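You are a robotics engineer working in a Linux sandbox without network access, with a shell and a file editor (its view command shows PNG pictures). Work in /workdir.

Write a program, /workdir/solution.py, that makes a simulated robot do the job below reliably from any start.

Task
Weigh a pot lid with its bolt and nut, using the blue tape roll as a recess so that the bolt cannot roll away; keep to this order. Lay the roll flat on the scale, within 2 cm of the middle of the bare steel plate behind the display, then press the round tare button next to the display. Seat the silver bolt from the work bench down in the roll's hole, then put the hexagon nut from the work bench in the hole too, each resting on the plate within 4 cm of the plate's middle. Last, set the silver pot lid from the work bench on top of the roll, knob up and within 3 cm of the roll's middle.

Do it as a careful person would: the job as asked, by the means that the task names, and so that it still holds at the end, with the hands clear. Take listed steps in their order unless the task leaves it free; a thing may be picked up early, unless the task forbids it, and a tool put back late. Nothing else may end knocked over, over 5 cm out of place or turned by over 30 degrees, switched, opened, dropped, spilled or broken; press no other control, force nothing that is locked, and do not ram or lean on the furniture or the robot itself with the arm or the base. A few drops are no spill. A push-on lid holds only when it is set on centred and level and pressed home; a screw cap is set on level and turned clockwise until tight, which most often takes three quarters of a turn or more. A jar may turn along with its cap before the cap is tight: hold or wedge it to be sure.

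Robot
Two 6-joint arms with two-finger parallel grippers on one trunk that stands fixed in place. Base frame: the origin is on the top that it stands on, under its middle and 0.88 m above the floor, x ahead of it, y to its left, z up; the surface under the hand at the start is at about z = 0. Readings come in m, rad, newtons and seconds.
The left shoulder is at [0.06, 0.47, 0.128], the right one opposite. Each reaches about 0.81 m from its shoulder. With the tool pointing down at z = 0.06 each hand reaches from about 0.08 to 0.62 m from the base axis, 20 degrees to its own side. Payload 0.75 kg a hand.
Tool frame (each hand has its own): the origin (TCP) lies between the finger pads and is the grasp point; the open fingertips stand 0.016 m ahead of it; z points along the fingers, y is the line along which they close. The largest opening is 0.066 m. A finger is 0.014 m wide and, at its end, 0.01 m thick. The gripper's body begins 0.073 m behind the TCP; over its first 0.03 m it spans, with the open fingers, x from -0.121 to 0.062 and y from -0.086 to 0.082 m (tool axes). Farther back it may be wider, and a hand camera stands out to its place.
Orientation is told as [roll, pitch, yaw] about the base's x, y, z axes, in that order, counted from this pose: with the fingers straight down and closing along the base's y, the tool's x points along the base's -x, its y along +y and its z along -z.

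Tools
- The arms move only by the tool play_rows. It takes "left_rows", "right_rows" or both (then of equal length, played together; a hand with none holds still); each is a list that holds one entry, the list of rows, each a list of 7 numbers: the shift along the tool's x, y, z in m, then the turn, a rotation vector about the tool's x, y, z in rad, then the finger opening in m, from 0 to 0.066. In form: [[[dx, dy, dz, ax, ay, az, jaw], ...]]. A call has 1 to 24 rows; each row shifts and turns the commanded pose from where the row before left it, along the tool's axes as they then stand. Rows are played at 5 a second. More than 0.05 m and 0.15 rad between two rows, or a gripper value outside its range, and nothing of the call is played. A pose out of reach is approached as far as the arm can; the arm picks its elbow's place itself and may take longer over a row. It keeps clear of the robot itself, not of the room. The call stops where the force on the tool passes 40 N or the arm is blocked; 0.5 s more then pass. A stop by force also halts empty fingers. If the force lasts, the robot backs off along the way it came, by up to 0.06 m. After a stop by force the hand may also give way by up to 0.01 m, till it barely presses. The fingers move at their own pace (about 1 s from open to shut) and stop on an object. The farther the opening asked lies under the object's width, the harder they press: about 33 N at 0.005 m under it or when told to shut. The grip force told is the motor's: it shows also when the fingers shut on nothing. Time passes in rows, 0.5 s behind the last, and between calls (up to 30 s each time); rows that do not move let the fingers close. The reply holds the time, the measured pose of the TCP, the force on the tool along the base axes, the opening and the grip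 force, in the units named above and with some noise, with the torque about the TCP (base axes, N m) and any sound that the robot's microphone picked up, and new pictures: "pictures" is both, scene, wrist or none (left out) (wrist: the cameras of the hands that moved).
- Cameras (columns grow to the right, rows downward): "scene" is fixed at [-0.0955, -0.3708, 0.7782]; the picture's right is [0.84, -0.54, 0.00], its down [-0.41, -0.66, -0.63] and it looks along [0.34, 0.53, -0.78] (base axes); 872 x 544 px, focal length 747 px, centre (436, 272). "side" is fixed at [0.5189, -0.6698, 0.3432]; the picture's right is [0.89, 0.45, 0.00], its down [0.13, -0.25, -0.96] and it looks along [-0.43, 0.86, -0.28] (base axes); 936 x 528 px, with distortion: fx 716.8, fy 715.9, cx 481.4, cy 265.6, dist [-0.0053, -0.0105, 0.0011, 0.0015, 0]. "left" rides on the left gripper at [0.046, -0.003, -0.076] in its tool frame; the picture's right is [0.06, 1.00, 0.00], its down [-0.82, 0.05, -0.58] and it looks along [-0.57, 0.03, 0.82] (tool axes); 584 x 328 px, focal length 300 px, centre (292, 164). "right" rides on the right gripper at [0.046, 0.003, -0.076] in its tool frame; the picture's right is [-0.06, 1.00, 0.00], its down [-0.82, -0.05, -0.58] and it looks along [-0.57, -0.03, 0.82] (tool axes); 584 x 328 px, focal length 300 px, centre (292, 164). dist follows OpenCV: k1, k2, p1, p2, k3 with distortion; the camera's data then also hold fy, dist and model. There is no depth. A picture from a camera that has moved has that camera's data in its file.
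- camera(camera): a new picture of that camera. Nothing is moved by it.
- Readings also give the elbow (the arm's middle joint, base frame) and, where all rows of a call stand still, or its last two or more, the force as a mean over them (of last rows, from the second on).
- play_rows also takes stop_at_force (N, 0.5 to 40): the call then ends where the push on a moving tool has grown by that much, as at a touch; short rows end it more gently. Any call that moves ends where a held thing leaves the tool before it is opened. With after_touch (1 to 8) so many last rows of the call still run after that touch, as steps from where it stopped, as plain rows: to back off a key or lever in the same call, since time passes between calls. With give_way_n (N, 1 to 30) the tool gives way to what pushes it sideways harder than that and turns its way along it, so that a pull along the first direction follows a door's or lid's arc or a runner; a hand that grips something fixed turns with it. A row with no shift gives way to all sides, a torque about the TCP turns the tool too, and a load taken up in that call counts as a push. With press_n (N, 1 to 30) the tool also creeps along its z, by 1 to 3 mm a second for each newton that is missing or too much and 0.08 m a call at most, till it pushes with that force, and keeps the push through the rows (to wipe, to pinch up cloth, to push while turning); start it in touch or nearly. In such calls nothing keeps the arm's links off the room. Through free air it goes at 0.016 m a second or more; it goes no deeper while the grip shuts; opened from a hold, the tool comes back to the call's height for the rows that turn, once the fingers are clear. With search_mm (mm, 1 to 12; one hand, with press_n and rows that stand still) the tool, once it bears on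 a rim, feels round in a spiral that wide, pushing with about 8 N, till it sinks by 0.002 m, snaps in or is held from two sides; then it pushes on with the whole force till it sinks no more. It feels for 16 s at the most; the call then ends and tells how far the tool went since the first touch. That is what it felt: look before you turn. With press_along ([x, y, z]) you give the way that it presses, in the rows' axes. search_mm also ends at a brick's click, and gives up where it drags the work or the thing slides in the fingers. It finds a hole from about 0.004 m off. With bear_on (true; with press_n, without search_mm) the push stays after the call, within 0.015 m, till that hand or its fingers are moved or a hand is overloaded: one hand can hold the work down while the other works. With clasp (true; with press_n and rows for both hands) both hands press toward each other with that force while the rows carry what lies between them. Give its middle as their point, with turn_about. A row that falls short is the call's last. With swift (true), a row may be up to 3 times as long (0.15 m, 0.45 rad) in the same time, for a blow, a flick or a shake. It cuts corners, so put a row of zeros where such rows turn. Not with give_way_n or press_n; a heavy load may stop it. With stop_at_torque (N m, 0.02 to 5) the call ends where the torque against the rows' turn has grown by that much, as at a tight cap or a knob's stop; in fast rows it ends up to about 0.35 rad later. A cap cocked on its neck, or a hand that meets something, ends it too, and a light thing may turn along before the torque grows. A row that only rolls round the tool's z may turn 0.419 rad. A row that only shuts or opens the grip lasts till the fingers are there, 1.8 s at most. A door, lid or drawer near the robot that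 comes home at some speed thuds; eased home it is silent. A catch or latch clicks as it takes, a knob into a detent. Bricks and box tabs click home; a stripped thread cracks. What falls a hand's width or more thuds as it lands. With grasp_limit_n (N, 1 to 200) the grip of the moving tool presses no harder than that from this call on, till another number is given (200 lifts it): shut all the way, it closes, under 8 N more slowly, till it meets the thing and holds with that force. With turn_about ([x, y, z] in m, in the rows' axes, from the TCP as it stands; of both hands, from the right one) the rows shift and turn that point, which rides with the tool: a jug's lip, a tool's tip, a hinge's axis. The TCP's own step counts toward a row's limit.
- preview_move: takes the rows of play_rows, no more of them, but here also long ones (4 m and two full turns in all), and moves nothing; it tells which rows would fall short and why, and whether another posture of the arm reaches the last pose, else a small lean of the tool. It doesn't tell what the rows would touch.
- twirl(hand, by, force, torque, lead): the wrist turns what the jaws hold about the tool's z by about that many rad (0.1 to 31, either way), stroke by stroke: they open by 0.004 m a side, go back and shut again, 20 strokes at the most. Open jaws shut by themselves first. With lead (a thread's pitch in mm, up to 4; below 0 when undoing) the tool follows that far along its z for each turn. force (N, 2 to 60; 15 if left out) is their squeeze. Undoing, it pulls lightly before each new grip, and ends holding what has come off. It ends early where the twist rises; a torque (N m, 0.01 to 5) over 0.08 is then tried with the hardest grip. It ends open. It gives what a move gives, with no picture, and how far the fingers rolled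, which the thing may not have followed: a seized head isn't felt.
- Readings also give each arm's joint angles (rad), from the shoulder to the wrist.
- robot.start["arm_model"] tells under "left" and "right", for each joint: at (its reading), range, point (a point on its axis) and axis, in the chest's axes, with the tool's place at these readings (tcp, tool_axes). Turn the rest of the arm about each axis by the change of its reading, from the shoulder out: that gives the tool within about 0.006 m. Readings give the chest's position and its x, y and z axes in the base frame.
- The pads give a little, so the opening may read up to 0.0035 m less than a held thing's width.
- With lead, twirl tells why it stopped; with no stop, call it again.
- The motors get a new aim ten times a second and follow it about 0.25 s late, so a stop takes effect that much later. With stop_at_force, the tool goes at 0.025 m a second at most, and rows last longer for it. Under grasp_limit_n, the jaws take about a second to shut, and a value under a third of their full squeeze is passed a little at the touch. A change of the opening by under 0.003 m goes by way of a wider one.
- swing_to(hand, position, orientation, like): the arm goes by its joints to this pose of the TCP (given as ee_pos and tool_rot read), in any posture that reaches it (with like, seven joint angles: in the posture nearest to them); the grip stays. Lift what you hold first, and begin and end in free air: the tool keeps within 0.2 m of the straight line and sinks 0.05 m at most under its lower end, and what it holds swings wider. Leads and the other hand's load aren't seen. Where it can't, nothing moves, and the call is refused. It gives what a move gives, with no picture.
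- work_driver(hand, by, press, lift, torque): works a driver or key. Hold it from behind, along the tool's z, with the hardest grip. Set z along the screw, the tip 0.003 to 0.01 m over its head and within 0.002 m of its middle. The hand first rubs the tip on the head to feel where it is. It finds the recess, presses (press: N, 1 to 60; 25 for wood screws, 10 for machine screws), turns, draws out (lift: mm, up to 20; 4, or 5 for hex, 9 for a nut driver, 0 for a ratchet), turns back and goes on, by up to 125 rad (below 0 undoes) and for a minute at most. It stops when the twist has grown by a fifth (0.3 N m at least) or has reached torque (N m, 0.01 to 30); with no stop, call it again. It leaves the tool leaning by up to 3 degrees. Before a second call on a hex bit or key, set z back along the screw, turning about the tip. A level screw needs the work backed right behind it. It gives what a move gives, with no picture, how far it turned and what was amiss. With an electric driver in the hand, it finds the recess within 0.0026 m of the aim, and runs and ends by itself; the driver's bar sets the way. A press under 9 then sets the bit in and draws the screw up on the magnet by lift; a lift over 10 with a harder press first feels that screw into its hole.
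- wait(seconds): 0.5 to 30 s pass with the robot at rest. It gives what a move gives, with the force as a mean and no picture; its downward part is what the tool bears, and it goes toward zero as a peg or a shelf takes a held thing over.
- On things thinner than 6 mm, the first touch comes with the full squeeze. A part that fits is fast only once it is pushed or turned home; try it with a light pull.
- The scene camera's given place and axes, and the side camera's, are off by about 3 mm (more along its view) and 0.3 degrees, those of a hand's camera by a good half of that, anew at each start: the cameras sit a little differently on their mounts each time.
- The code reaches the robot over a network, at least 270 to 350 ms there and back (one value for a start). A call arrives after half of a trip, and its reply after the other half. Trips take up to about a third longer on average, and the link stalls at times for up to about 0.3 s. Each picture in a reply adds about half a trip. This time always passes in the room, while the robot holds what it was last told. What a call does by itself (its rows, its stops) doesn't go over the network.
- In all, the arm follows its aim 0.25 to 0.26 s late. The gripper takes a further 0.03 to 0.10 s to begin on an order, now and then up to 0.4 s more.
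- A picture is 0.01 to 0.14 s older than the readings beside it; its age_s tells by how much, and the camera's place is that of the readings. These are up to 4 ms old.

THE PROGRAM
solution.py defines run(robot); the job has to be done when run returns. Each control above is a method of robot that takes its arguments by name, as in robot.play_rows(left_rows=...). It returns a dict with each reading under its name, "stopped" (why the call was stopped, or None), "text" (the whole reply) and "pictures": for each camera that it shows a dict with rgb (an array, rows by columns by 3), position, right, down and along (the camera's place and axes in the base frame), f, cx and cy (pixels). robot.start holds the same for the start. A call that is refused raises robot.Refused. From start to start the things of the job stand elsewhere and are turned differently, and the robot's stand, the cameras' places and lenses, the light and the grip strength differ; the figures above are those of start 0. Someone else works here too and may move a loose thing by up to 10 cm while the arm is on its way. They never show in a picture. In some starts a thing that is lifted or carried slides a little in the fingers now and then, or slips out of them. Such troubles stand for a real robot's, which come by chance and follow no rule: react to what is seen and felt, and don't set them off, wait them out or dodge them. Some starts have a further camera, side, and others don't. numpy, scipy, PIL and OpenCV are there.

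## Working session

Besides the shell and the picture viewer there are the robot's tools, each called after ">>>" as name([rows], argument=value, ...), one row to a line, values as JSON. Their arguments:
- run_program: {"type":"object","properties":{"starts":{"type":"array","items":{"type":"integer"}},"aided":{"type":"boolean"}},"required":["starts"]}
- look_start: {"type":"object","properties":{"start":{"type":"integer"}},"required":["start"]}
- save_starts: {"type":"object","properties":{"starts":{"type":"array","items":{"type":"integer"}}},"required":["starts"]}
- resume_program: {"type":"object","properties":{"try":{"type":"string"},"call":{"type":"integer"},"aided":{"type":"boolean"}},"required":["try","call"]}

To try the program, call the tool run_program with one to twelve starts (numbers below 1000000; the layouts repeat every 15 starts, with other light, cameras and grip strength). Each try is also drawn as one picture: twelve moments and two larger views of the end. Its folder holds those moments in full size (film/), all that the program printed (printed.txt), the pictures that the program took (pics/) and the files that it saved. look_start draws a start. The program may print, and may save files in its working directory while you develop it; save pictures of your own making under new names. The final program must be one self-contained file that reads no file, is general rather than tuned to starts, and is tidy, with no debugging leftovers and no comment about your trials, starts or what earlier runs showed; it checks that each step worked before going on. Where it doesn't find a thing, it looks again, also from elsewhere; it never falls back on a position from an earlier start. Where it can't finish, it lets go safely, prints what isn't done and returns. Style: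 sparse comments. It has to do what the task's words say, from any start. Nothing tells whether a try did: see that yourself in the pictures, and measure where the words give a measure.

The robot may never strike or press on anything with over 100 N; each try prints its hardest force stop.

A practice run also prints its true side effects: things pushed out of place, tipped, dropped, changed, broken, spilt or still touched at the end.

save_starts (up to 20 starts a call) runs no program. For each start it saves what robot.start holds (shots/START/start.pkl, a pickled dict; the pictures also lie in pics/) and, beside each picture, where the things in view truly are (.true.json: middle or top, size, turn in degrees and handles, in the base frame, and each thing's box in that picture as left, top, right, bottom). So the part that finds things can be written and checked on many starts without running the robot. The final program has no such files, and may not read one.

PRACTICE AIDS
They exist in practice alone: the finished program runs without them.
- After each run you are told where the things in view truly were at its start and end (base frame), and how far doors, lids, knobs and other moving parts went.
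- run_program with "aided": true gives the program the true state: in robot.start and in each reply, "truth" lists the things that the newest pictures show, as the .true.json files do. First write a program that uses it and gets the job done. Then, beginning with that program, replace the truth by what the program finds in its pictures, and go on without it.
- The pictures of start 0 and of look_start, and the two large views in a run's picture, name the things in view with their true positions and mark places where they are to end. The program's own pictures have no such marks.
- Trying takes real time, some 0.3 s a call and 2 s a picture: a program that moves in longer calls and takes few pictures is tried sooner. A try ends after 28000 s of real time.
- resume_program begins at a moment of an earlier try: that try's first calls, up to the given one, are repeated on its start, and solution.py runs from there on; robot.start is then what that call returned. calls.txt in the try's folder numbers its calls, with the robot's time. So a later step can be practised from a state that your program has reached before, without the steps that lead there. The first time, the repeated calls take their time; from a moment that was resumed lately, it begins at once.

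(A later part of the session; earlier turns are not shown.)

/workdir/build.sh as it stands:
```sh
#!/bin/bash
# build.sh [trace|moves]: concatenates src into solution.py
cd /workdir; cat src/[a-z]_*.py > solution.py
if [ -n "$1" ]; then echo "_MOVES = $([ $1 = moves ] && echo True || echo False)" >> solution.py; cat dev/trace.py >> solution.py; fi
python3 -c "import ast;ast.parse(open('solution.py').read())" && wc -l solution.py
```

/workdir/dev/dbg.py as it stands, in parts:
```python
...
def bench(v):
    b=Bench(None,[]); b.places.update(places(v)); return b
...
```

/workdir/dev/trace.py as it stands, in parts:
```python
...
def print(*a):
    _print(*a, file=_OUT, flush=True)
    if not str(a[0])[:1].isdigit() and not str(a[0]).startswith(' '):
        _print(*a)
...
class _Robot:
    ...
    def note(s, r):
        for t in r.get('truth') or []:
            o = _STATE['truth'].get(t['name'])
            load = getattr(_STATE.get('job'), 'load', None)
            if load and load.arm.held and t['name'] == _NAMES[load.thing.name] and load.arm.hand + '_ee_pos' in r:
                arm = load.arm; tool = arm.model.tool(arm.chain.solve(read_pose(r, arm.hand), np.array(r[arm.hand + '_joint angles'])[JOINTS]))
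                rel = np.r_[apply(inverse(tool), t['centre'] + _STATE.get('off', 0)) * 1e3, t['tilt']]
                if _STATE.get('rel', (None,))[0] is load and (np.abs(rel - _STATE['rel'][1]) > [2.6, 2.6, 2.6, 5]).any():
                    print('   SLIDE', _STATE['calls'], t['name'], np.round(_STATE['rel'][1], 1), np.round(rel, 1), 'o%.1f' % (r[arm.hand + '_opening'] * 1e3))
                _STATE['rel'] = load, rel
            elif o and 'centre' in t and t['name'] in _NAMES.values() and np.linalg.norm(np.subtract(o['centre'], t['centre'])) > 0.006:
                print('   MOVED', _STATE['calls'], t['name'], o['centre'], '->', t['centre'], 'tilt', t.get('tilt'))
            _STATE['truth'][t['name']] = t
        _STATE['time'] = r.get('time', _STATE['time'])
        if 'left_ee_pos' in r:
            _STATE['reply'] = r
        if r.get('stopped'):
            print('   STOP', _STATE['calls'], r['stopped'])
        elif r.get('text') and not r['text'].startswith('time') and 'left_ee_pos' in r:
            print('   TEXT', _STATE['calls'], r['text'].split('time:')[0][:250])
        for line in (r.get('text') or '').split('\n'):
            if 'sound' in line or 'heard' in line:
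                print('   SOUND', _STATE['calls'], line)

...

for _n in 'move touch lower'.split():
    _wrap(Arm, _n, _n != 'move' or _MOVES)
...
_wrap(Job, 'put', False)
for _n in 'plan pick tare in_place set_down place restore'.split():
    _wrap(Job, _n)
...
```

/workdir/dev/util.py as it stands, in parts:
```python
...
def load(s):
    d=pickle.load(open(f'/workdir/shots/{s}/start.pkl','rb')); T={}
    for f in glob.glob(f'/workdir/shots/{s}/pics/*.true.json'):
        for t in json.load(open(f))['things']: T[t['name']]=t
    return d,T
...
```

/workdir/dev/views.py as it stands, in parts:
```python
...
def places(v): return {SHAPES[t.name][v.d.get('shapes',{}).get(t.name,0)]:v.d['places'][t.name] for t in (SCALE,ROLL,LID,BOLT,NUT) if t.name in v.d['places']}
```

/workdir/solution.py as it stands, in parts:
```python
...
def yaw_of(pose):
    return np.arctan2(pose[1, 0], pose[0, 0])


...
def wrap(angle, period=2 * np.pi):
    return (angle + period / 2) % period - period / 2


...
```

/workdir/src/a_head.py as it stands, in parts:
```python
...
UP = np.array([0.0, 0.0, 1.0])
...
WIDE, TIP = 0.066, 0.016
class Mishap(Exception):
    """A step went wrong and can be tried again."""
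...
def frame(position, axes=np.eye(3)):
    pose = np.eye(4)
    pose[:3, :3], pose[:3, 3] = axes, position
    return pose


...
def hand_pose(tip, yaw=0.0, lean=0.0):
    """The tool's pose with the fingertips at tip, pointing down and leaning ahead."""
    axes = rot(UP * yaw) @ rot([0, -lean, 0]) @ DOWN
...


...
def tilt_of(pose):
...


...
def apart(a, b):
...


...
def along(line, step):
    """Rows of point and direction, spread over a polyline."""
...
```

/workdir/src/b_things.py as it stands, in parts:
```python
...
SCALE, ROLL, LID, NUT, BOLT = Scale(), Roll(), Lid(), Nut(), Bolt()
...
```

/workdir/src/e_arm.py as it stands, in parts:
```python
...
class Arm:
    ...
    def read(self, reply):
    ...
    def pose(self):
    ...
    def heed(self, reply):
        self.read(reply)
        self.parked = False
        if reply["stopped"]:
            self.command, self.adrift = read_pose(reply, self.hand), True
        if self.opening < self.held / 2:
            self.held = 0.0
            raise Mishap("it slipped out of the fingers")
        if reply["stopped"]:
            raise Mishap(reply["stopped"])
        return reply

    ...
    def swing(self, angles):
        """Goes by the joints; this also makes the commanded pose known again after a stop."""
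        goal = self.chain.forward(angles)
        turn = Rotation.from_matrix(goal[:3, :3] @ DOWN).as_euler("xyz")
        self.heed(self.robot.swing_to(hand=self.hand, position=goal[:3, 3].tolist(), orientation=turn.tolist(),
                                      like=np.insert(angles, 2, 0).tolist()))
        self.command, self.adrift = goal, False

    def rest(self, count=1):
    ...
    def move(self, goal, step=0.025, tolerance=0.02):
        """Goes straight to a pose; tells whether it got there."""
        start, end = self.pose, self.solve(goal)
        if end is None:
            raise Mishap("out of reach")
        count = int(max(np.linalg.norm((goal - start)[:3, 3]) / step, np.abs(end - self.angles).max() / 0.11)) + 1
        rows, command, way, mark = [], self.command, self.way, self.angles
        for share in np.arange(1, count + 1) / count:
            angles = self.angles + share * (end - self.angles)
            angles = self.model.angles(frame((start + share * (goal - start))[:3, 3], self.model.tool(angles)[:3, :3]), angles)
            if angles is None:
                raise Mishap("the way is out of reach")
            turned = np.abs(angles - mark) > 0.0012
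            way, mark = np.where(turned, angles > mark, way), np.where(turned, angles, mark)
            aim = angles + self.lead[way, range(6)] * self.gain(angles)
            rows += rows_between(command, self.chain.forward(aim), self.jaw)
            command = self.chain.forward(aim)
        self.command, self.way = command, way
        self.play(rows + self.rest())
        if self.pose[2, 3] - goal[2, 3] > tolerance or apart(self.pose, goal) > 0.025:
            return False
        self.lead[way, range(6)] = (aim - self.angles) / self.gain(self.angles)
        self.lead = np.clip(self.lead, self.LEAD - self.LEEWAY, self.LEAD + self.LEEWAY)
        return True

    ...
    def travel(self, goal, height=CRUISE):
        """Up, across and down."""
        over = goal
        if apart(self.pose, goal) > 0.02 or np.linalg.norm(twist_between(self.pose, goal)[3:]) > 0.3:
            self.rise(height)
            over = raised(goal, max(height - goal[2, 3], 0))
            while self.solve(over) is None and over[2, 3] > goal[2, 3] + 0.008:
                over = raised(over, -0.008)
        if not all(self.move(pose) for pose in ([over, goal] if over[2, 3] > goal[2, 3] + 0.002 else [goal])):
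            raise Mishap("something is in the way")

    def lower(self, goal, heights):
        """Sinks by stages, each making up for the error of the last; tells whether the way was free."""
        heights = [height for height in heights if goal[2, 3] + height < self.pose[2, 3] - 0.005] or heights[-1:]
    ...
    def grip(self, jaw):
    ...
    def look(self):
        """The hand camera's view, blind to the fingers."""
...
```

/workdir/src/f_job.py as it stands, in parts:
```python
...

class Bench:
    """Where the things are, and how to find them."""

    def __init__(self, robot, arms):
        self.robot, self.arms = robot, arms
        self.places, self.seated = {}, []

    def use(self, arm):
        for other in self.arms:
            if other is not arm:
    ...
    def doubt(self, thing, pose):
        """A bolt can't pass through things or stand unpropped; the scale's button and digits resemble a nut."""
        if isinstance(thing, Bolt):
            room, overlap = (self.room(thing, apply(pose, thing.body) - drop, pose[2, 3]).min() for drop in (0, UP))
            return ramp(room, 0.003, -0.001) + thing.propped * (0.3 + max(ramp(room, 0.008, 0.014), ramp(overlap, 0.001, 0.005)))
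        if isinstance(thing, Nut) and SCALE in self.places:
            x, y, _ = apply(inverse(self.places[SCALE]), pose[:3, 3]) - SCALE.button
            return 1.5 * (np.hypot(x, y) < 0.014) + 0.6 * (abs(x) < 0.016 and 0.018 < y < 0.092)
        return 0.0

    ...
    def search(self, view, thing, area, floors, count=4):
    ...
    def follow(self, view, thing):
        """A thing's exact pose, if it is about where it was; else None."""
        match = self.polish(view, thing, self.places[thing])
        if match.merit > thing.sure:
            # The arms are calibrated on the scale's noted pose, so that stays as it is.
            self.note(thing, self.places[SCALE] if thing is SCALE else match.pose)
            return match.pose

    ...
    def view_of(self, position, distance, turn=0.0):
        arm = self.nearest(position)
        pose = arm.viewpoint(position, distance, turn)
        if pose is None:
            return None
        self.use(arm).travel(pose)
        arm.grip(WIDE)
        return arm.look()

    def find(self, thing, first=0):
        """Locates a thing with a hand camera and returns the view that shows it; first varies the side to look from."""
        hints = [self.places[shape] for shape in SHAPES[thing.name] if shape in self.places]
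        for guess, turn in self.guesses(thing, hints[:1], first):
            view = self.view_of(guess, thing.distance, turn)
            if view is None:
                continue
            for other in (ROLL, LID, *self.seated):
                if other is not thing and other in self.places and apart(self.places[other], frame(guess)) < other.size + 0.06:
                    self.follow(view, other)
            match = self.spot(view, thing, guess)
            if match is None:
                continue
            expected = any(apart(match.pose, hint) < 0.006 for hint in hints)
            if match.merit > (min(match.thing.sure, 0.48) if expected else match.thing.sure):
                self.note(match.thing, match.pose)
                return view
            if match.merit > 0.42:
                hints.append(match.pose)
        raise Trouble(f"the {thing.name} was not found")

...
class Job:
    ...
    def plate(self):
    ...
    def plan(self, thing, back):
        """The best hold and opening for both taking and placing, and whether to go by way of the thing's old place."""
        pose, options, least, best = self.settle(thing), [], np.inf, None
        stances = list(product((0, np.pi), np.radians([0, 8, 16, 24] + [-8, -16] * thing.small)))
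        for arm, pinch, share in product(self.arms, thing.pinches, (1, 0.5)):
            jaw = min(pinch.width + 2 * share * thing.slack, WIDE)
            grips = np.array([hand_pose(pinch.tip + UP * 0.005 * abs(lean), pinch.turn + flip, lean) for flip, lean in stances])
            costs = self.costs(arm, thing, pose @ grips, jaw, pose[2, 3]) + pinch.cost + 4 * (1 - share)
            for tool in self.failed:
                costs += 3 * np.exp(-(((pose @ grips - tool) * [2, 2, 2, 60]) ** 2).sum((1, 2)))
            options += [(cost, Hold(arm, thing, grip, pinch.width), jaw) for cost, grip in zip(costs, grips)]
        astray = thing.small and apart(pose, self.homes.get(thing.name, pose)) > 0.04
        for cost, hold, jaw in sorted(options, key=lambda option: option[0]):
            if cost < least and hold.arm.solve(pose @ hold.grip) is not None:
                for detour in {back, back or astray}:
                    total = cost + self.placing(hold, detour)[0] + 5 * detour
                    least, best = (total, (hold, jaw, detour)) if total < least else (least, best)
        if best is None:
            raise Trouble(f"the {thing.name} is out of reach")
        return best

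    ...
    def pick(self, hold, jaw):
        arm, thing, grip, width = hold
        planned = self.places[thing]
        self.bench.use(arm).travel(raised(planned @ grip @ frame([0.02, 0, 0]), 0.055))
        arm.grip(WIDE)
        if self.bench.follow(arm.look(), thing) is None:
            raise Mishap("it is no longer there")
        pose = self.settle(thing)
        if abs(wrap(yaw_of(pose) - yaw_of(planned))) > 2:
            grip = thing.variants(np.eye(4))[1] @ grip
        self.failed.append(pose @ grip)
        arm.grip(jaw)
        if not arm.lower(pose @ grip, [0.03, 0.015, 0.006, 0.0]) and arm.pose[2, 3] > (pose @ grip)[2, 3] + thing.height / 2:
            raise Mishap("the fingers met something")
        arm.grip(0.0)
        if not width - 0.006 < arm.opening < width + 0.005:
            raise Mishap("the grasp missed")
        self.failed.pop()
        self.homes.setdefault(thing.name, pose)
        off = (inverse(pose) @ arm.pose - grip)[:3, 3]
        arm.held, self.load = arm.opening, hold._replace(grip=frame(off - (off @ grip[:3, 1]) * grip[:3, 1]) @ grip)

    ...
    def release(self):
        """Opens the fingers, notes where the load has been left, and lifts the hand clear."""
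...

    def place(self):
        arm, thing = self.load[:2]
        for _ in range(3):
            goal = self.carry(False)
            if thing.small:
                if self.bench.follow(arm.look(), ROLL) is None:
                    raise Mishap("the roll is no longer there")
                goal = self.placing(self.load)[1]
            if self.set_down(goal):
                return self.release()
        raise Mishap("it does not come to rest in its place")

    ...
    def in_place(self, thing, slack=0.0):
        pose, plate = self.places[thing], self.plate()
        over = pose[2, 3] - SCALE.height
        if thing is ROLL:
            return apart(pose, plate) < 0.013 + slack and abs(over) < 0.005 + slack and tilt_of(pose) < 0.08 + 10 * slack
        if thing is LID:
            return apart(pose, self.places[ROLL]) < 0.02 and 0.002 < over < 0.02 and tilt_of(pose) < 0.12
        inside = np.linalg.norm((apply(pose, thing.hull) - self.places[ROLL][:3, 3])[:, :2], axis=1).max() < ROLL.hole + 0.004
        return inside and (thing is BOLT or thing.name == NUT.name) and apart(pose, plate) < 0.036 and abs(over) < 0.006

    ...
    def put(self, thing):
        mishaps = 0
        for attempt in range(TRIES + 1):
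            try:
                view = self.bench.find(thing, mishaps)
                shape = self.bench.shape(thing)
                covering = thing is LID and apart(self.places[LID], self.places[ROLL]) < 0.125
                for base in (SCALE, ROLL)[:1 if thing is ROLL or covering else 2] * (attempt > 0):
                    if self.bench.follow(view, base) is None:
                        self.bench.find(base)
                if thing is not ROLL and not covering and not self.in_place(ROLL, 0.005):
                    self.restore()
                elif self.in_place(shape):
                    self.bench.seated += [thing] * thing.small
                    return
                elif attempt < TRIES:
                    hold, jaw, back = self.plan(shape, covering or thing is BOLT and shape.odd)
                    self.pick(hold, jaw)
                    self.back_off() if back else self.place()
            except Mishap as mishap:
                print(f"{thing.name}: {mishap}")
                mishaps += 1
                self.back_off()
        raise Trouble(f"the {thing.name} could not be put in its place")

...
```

>>> run_program(starts=[36], aided=true)

```text
start 36: the program ran to its end; ended at 46 s after 14 calls; force stops 0; side effects: none; picture: runs/016_start36/film.png
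truly, at the start (base frame, m): masking tape middle [0.33, -0.269, 0.013], turned 7.0 degrees; kitchen scale pan top [0.323, -0.081, 0.018], turned -90.0 degrees; kitchen scale tare button middle [0.219, -0.136, 0.019], slid to -0.0 (shut 0.0, open 0.002); bolt middle [0.198, -0.281, 0.009], turned 109.0 degrees; nut middle [0.215, 0.056, 0.004], turned 32.0 degrees; metal lid middle [0.372, 0.115, 0.031], turned -1.0 degrees; kitchen scale middle [0.305, -0.081, 0.009], turned -90.0 degrees; sanding block middle [0.27, 0.27, 0.015], turned -10.0 degrees; copper drum middle [0.588, -0.239, 0.072], turned -70.0 degrees; hand brush middle [0.4, 0.37, 0.039], turned -87.0 degrees; polish tin middle [0.265, 0.42, 0.014], turned -80.0 degrees
truly, at the end (base frame, m): masking tape middle [0.33, -0.269, 0.013], turned 7.0 degrees; kitchen scale pan top [0.323, -0.081, 0.018], turned -90.0 degrees; kitchen scale tare button middle [0.219, -0.136, 0.019], slid to -0.0 (shut 0.0, open 0.002); bolt middle [0.198, -0.281, 0.009], turned 109.0 degrees; nut middle [0.215, 0.056, 0.004], turned 32.0 degrees; metal lid middle [0.372, 0.115, 0.031], turned -1.0 degrees; kitchen scale middle [0.305, -0.081, 0.009], turned -90.0 degrees; degreaser bottle trigger middle [0.375, 0.609, 0.18], turned to -0.0 degrees (shut 0.0, open 20.0); polish tin middle [0.265, 0.42, 0.014], turned -80.0 degrees; degreaser bottle middle [0.385, 0.58, 0.112], turned -70.0 degrees; hand brush middle [0.4, 0.37, 0.039], turned -87.0 degrees; sanding block middle [0.27, 0.27, 0.015], turned -10.0 degrees; index card middle [0.25, 0.6, 0.001], turned -86.0 degrees; ink pad middle [0.143, 0.625, 0.008], turned 0.0 degrees; copper drum middle [0.588, -0.239, 0.072], turned -70.0 degrees; pot handle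 middle [0.046, 0.653, 0.008], turned -81.0 degrees
truly, parts that move: kitchen scale tare button slides from 0 (shut) to 2 (open) mm: -0 at the start, -0 to -0 on the way, -0 at the end; degreaser bottle trigger turns from 0 (shut) to 20 (open) degrees: -0 at the start, -0 to -0 on the way, -0 at the end
8 -2.2  6.1  1.5] q [ 0.86  0.32  1.46  0.42  1.24 -1.35] reach 0.489
EXTRA ["right joints allow a turn about the tool's z of: [2.269, -3.84]"]
30 24 0.12 True err [-0.5 -0.7  0.1 -0.9  1.6  1.4] q [ 1.14  0.23  1.71 -0.31  0.89  0.77] reach 0.442
EXTRA ["right joints allow a turn about the tool's z of: [2.967, -2.967]"]
60 0 0.12 True err [-0.3  1.4 -0.7 -1.7  1.  -0.2] q [ 1.04  0.46  1.28  0.    1.4  -0.01] reach 0.518
EXTRA ["right joints allow a turn about the tool's z of: [5.061, -0.873]"]
170 24 0.12 True err [ 1.4 -1.1  0.1  2.7 -0.4 -8.3] q [ 0.87  0.61  1.1   0.36  1.65 -2.1 ] reach 0.547
EXTRA ["right joints allow a turn about the tool's z of: [2.967, -2.967]"]
60 0 0.12 True err [ 1.1  0.6 -2.3 -4.5  0.3 -0.2] q [ 1.03  0.46  1.28 -0.    1.4  -0.01] reach 0.518
EXTRA ["right joints allow a turn about the tool's z of: [0.698, -5.236]"]
-60 24 0.12 True err [ 0.5  1.1 -1.8 -4.9  0.3 -5. ] q [ 1.18  0.67  0.99 -0.33  1.74  2.22] reach 0.557
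EXTRA ["right joints allow a turn about the tool's z of: [2.967, -2.967]"]
60 0 0.12 True err [-0.6  0.2 -0.3 -5.3  0.8  4.8] q [ 1.04  0.46  1.29 -0.    1.4  -0.02] reach 0.518
EXTRA ["right joints allow a turn about the tool's z of: [2.967, -2.967]"]
60 -16 0.12 True err [ 0.6 -0.5  0.4  3.   2.7 -6.3] q [ 1.03  0.71  0.88  0.    1.83 -0.01] reach 0.571
EXTRA ["right joints allow a turn about the tool's z of: [2.967, -2.967]"]
60 0 0.12 True err [ 0.1 -1.  -0.1 -2.  -3.5  2.8] q [ 1.03  0.45  1.29 -0.    1.4  -0.02] reach 0.518
[[-3.05, 3.05], [-1.82, 1.22], [0.03, 3.11], [-3.05, 3.05], [-1.83, 2.2], [-3.05, 3.05]]
time: 45.4
left_ee_pos: [0.2204, 0.423, 0.2774]
left_tool_rot: [0.003, 0.01, 0.002]
left_contact_force: [1.8, -0.2, 0.8]
left_ft_torque: [-0.02, 0.06, 0.03]
left_opening: 0.066
left_grip_force: 0.1
left_joint angles: [0.286, -0.607, 0.0, 1.948, 0.0, 1.815, 0.286]
left_elbow: [-0.0576, 0.5041, 0.4077]
right_ee_pos: [0.3447, 0.0108, 0.1741]
right_tool_rot: [-0.005, -0.028, 1.056]
right_contact_force: [-4.8, -10.7, -2.2]
right_ft_torque: [0.19, -0.06, 0.07]
right_opening: 0.0658
right_grip_force: 0.1
right_joint angles: [1.038, 0.915, 0.0, 0.281, -0.005, 1.918, -0.021]
right_elbow: [0.1979, -0.2349, 0.2635]
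right hand out of reach, approached as far as the arm can: row 2 (row 2: the arm is stretched; short by 0.008 m and 0.0 rad)
right joints allow a turn about the tool's z of: [2.967, -2.967]
chest position: [-0.0001, -0.0, 0.1282]
chest axes: [[1.0, 0.0, 0.0], [0.0, 1.0, 0.0], [0.0, 0.0, 1.0]] None
```

```bash
cd /workdir && python3 - <<'EOF'
import glob,re,numpy as np
for f in sorted(glob.glob('runs/01[1-5]_*/trace.txt')):
    L=open(f).read().split('\n'); out=[]
    for i,l in enumerate(L[:-1]):
        m=re.search(r'lower \[(\S+) (\S+) (\S+) y\S+ lean(\d+)\] \(0.03 0.015.*True err \[(.*)\]',l)
        if m:
            nx=[x for x in L[i+1:i+4] if ' pick ' in x]
            if nx and float(m[3])<24 and ('nut' in nx[0] or 'bolt' in nx[0]):
                out.append('%s%s:%.1f'%('n' if 'nut' in nx[0] else 'b','R' if 'right' in nx[0] else 'L',float(m[5].split()[2])))
    print(f.split('/')[1],' '.join(out))
EOF
```

```text
011_start10 bL:0.5 nL:0.9
011_start11 bL:0.8 nL:-0.3
011_start12 bL:0.3 nL:0.4
011_start13 
011_start14 bL:-0.0 nL:0.4
011_start5 bL:-0.2 bL:-0.3 bL:-0.1 bL:-0.3 bL:0.5 bL:0.4 bL:-0.4 bL:-0.3 bL:0.2
011_start6 bL:1.1 bL:0.4 bL:-0.8 bL:0.6 bL:0.9 bL:0.1 bL:0.8 bL:-0.1 nL:-0.5
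011_start7 bL:0.7 nL:-1.1 nL:0.1 nL:-0.2 nL:-0.2 nL:0.3 nL:-0.4 nL:-0.7 nL:0.6 nL:-0.6
011_start8 bL:1.3 nL:-0.2
011_start9 bL:0.9 nL:0.8
012_start13 bL:1.4 nL:-0.4
012_start16 bL:1.2 nL:2.7
012_start5 bL:0.2 nL:0.7
012_start7 bL:0.3 bL:0.2
013_start20 bL:0.2
013_start21 bL:0.1
013_start22 bL:0.5 bL:-0.2 nL:-0.9
013_start23 bL:0.7 nL:0.6
013_start24 bL:-0.6 bL:0.1
013_start25 bL:0.4 bL:0.3 bL:0.2 nL:0.9
013_start26 bL:1.5 bL:0.7 nL:-0.0
013_start27 bL:0.5
014_start28 bR:-0.2 nL:0.9
014_start29 bR:0.3 nL:-0.5
014_start30 bR:-0.5 nL:0.0
014_start31 bR:0.0 nR:0.9
014_start32 bR:1.2 nL:-0.6
014_start33 bR:-0.3 nL:0.5
014_start34 bR:-0.3 bR:0.5 nL:-0.6
014_start35 bR:0.1 nL:-0.0
015_start36 bR:0.1 bR:0.2 bR:1.0 bR:0.0 nR:2.3 nR:-1.1 nR:1.1
015_start37 bR:0.2 bR:0.3 bR:0.5 bR:0.7 nL:-0.8 nL:0.0
015_start38 bR:0.4 nL:-0.4 nL:-0.2 nL:-0.0 nL:0.0
015_start39 bR:-0.8 bR:-0.0 bR:-0.3 bR:-0.1
015_start40 bR:-0.0 bR:0.2 nR:-0.2 nR:1.0 nR:-0.1
015_start41 bR:0.8 bR:0.1 nL:-0.0 nL:0.2
015_start42 bR:0.8 bR:0.8 bR:1.8 bR:0.7 nR:1.7 nR:2.4
015_start43 bR:0.5 bR:-0.3 bR:0.8 bR:-0.4 nL:-0.9
```

```bash
cd /workdir && cp -r src /tmp/src_bak2 && python3 - <<'EOF'
import re
def sub(path, a, b):
    s=open(path).read(); assert s.count(a)==1, (path, a, s.count(a)); open(path,'w').write(s.replace(a,b))
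J='src/f_job.py'; A='src/e_arm.py'
sub(J,'''class Bench:
    """Where''','''def trusted(match, hints):
    """Less is asked of a match at a place where the thing has been seen before."""
    expected = any(apart(match.pose, hint) < 0.006 for hint in hints)
    return match.merit > (min(match.thing.sure, 0.48) if expected else match.thing.sure)


class Bench:
    """Where''')
sub(J,'''        if match.merit > thing.sure:
            # The arms''','''        if trusted(match, [self.places[thing]] * thing.small):
            # The arms''')
sub(J,'''            expected = any(apart(match.pose, hint) < 0.006 for hint in hints)
            if match.merit > (min(match.thing.sure, 0.48) if expected else match.thing.sure):
                self.note''','''            if trusted(match, hints):
                self.note''')
sub(J,'''        arm.grip(WIDE)
        if self.bench.follow(arm.look(), thing) is None:
            raise Mishap("it is no longer there")
''','''        arm.grip(WIDE)
        # A thing that has been found here again and again may be hidden from just above.
        hidden = sum(apart(tool, planned @ grip) < 0.015 for tool in self.failed) > 1
        self.failed.append(planned @ grip)
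        if self.bench.follow(arm.look(), thing) is None and not hidden:
            raise Mishap("it is no longer there")
''')
sub(J,'''        self.failed.append(pose @ grip)
''','')
sub(J,'''        self.failed.pop()
''','''        self.failed.clear()
''')
sub(J,'''        for arm, pinch, share in product(self.arms, thing.pinches, (1, 0.5)):
            jaw = min(pinch.width + 2 * share * thing.slack, WIDE)
            grips = np.array([hand_pose(pinch.tip + UP * 0.005 * abs(lean), pinch.turn + flip, lean) for flip, lean in stances])
''','''        # On the roll's rim, the fingers must stay well over the wall.
        lift = 0.002 * (thing.small and pose[2, 3] > SCALE.height + 0.01)
        for arm, pinch, share in product(self.arms, thing.pinches, (1, 0.5)):
            jaw = min(pinch.width + 2 * share * thing.slack, WIDE)
            grips = np.array([hand_pose(pinch.tip + UP * (lift + 0.005 * abs(lean)), pinch.turn + flip, lean) for flip, lean in stances])
''')
sub(J,'''    def place(self):
        arm, thing = self.load[:2]
''','''    def slide(self):
        """Draws the roll over the plate to its middle, so that what lies in it goes along."""
        arm, shift = self.load.arm, (self.plate() - self.places[ROLL])[:3, 3] * [1, 1, 0]
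        arm.move(frame(shift + 0.002 * UP) @ arm.pose, 0.005)
        self.release()

    def place(self):
        arm, thing = self.load[:2]
        if thing is ROLL and self.in_place(ROLL, 0.025):
            return self.slide()
''')
sub(J,'''            return apart(pose, plate) < 0.013 + slack and abs(over) < 0.005 + slack and tilt_of(pose) < 0.08 + 10 * slack
''','''            return apart(pose, plate) < 0.008 + slack and abs(over) < 0.006 and tilt_of(pose) < 0.09
''')
sub(J,"not self.in_place(ROLL, 0.005)","not self.in_place(ROLL, 0.007)")
sub(A,'''        self.parked = False
        if reply["stopped"]:''','''        self.parked = False
        self.adrift |= "out of reach" in reply["text"]
        if reply["stopped"]:''')
sub(A,'''        self.lead = np.clip(self.lead, self.LEAD - self.LEEWAY, self.LEAD + self.LEEWAY)
''','''        self.adrift |= (np.abs(self.lead - self.LEAD) > 1.5 * self.LEEWAY).any()
        self.lead = np.clip(self.lead, self.LEAD - self.LEEWAY, self.LEAD + self.LEEWAY)
''')
sub(A,'''            raise Mishap("something is in the way")
''','''            raise Mishap("something is in the way")
        if self.adrift:
            self.swing(self.angles)
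''')
sub(A,'''also makes the commanded pose known again after a stop."""''','''also makes the commanded pose known again when it has gone adrift."""''')
sub(A,'''        self.command, self.adrift = goal, False
''','''        self.command, self.adrift = goal, False
''')
T='dev/trace.py'
sub(T,'''            if 'sound' in line or 'heard' in line:''','''            if 'sound' in line or 'heard' in line or 'out of reach' in line or 'short' in line:''')
sub(T,"for _n in 'move touch lower'.split():","for _n in 'move touch lower swing'.split():")
sub(T,"set_down place restore","set_down place slide restore")
EOF
grep -n "in_place roll -> \|in_place roll 0" runs/01[45]*/trace.txt | grep -c False; grep -h "spot V.* roll" runs/014*/trace.txt | cut -c1-120
```

```text
32
28 spot V12 roll -> M0([333.2 -214.5 0.9 y-0 t0] m0.98 l1.00) true [331.0 -215.6 0.5 y-164 t0] t0
53 spot V14 roll -> M0([321.9 -31.6 17.7 y0 t0] m0.95 l1.00) true [321.0 -32.6 18.5 y-165 t0] t0
28 spot V12 roll -> M0([341.3 -200.9 0.1 y-0 t0] m0.95 l1.00) true [341.2 -201.4 0.5 y-172 t0] t0
34 spot V14 roll -> M0([288.7 -182.9 0.1 y0 t0] m0.92 l1.00) true [289.2 -183.4 0.5 y-170 t0] t0
58 spot V16 roll -> M0([327.4 -33.6 17.3 y-0 t0] m0.92 l1.00) true [327.2 -34.4 18.5 y-171 t0] t0
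28 spot V12 roll -> M0([339.9 -161.0 0.0 y0 t0] m0.95 l1.00) true [342.0 -160.3 0.5 y-90 t0] t0
50 spot V14 roll -> M0([326.6 22.1 17.4 y-0 t0] m0.93 l1.00) true [326.0 21.7 18.5 y-105 t0] t0
28 spot V12 roll -> M0([323.2 -294.6 1.2 y0 t0] m0.98 l1.00) true [323.7 -296.0 0.5 y-119 t0] t0
53 spot V14 roll -> M0([312.7 -86.8 18.2 y-0 t0] m0.97 l1.00) true [311.7 -87.0 18.5 y-120 t0] t0
28 spot V12 roll -> M0([314.8 -213.1 -1.4 y-0 t0] m0.95 l1.00) true [314.6 -213.2 0.5 y-94 t0] t0
53 spot V14 roll -> M0([327.0 -34.0 17.0 y14 t0] m0.95 l1.00) true [326.6 -34.2 18.5 y-84 t0] t0
28 spot V12 roll -> M0([326.9 -231.8 -0.0 y-0 t0] m0.98 l1.00) true [325.8 -232.3 0.5 y8 t0] t0
51 spot V14 roll -> M0([325.2 -30.9 18.1 y-0 t0] m0.96 l1.00) true [324.8 -31.3 18.5 y6 t0] t0
28 spot V12 roll -> M0([324.9 -294.6 -0.2 y0 t0] m0.97 l1.00) true [324.3 -295.9 0.5 y-59 t0] t0
52 spot V14 roll -> M0([323.2 -80.2 17.8 y-0 t0] m0.96 l1.00) true [323.3 -80.9 18.5 y-60 t0] t0
91 spot V20 roll -> M0([323.3 -79.9 17.8 y-0 t0] m0.96 l1.00) true [323.3 -80.9 18.5 y-60 t0] t0
200 spot V36 roll -> M0([323.8 -81.7 17.2 y0 t0] m0.93 l1.00) true [323.3 -81.9 18.5 y-60 t0] t0
28 spot V12 roll -> M0([321.0 -230.8 0.2 y-0 t0] m0.98 l1.00) true [321.5 -231.0 0.5 y-66 t0] t0
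52 spot V14 roll -> M0([318.9 -32.3 18.1 y0 t0] m0.95 l1.00) true [318.5 -33.0 18.5 y-33 t0] t0
```

```bash
cd /workdir && python3 - <<'EOF'
def sub(path, a, b):
    s=open(path).read(); assert s.count(a)==1, (path, a, s.count(a)); open(path,'w').write(s.replace(a,b))
J='src/f_job.py'
sub(J,'''        """A bolt can't pass through things or stand unpropped; the scale's button and digits resemble a nut."""
''','''        """A bolt can't pass through things or stand unpropped; the scale's button and digits resemble a nut."""
        if thing is SCALE and SCALE in self.places:
            return 0.4 * (abs(wrap(yaw_of(pose) - yaw_of(self.places[SCALE]))) > 2)
''')
sub(J,'''                    if self.bench.follow(view, base) is None:
                        self.bench.find(base)
''','''                    pose = self.bench.follow(view, base)
                    if pose is None or apart(pose, self.places[base]) > 0.005:
                        self.bench.find(base)
''')
sub(J,"not self.in_place(ROLL, 0.007)","not self.in_place(ROLL, 0.002 if thing.small else 0.008)")
sub(J,"apart(pose, plate) < 0.008 + slack","apart(pose, plate) < 0.007 + slack")
sub(J,"apart(pose, plate) < 0.036","apart(pose, plate) < 0.037")
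EOF
sed -n '/def put/,/def tare/p' src/f_job.py
./build.sh trace && cat >> solution.py <<'EOF'
_NOSIDE=0.5
_DROPS={'roll':[(.10,.16),(.05,.10),(.01,.05)],'lid':[(.13,.19),(.06,.13),(.02,.06)]}
EOF
```

```text
    def put(self, thing):
        mishaps = 0
        for attempt in range(TRIES + 1):
            try:
                view = self.bench.find(thing, mishaps)
                shape = self.bench.shape(thing)
                covering = thing is LID and apart(self.places[LID], self.places[ROLL]) < 0.125
                for base in (SCALE, ROLL)[:1 if thing is ROLL or covering else 2] * (attempt > 0):
                    pose = self.bench.follow(view, base)
                    if pose is None or apart(pose, self.places[base]) > 0.005:
                        self.bench.find(base)
                if thing is not ROLL and not covering and not self.in_place(ROLL, 0.002 if thing.small else 0.008):
                    self.restore()
                elif self.in_place(shape):
                    self.bench.seated += [thing] * thing.small
                    return
                elif attempt < TRIES:
                    hold, jaw, back = self.plan(shape, covering or thing is BOLT and shape.odd)
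                    self.pick(hold, jaw)
                    self.back_off() if back else self.place()
            except Mishap as mishap:
                print(f"{thing.name}: {mishap}")
                mishaps += 1
                self.back_off()
        raise Trouble(f"the {thing.name} could not be put in its place")

    def tare(self):
1436 solution.py
```

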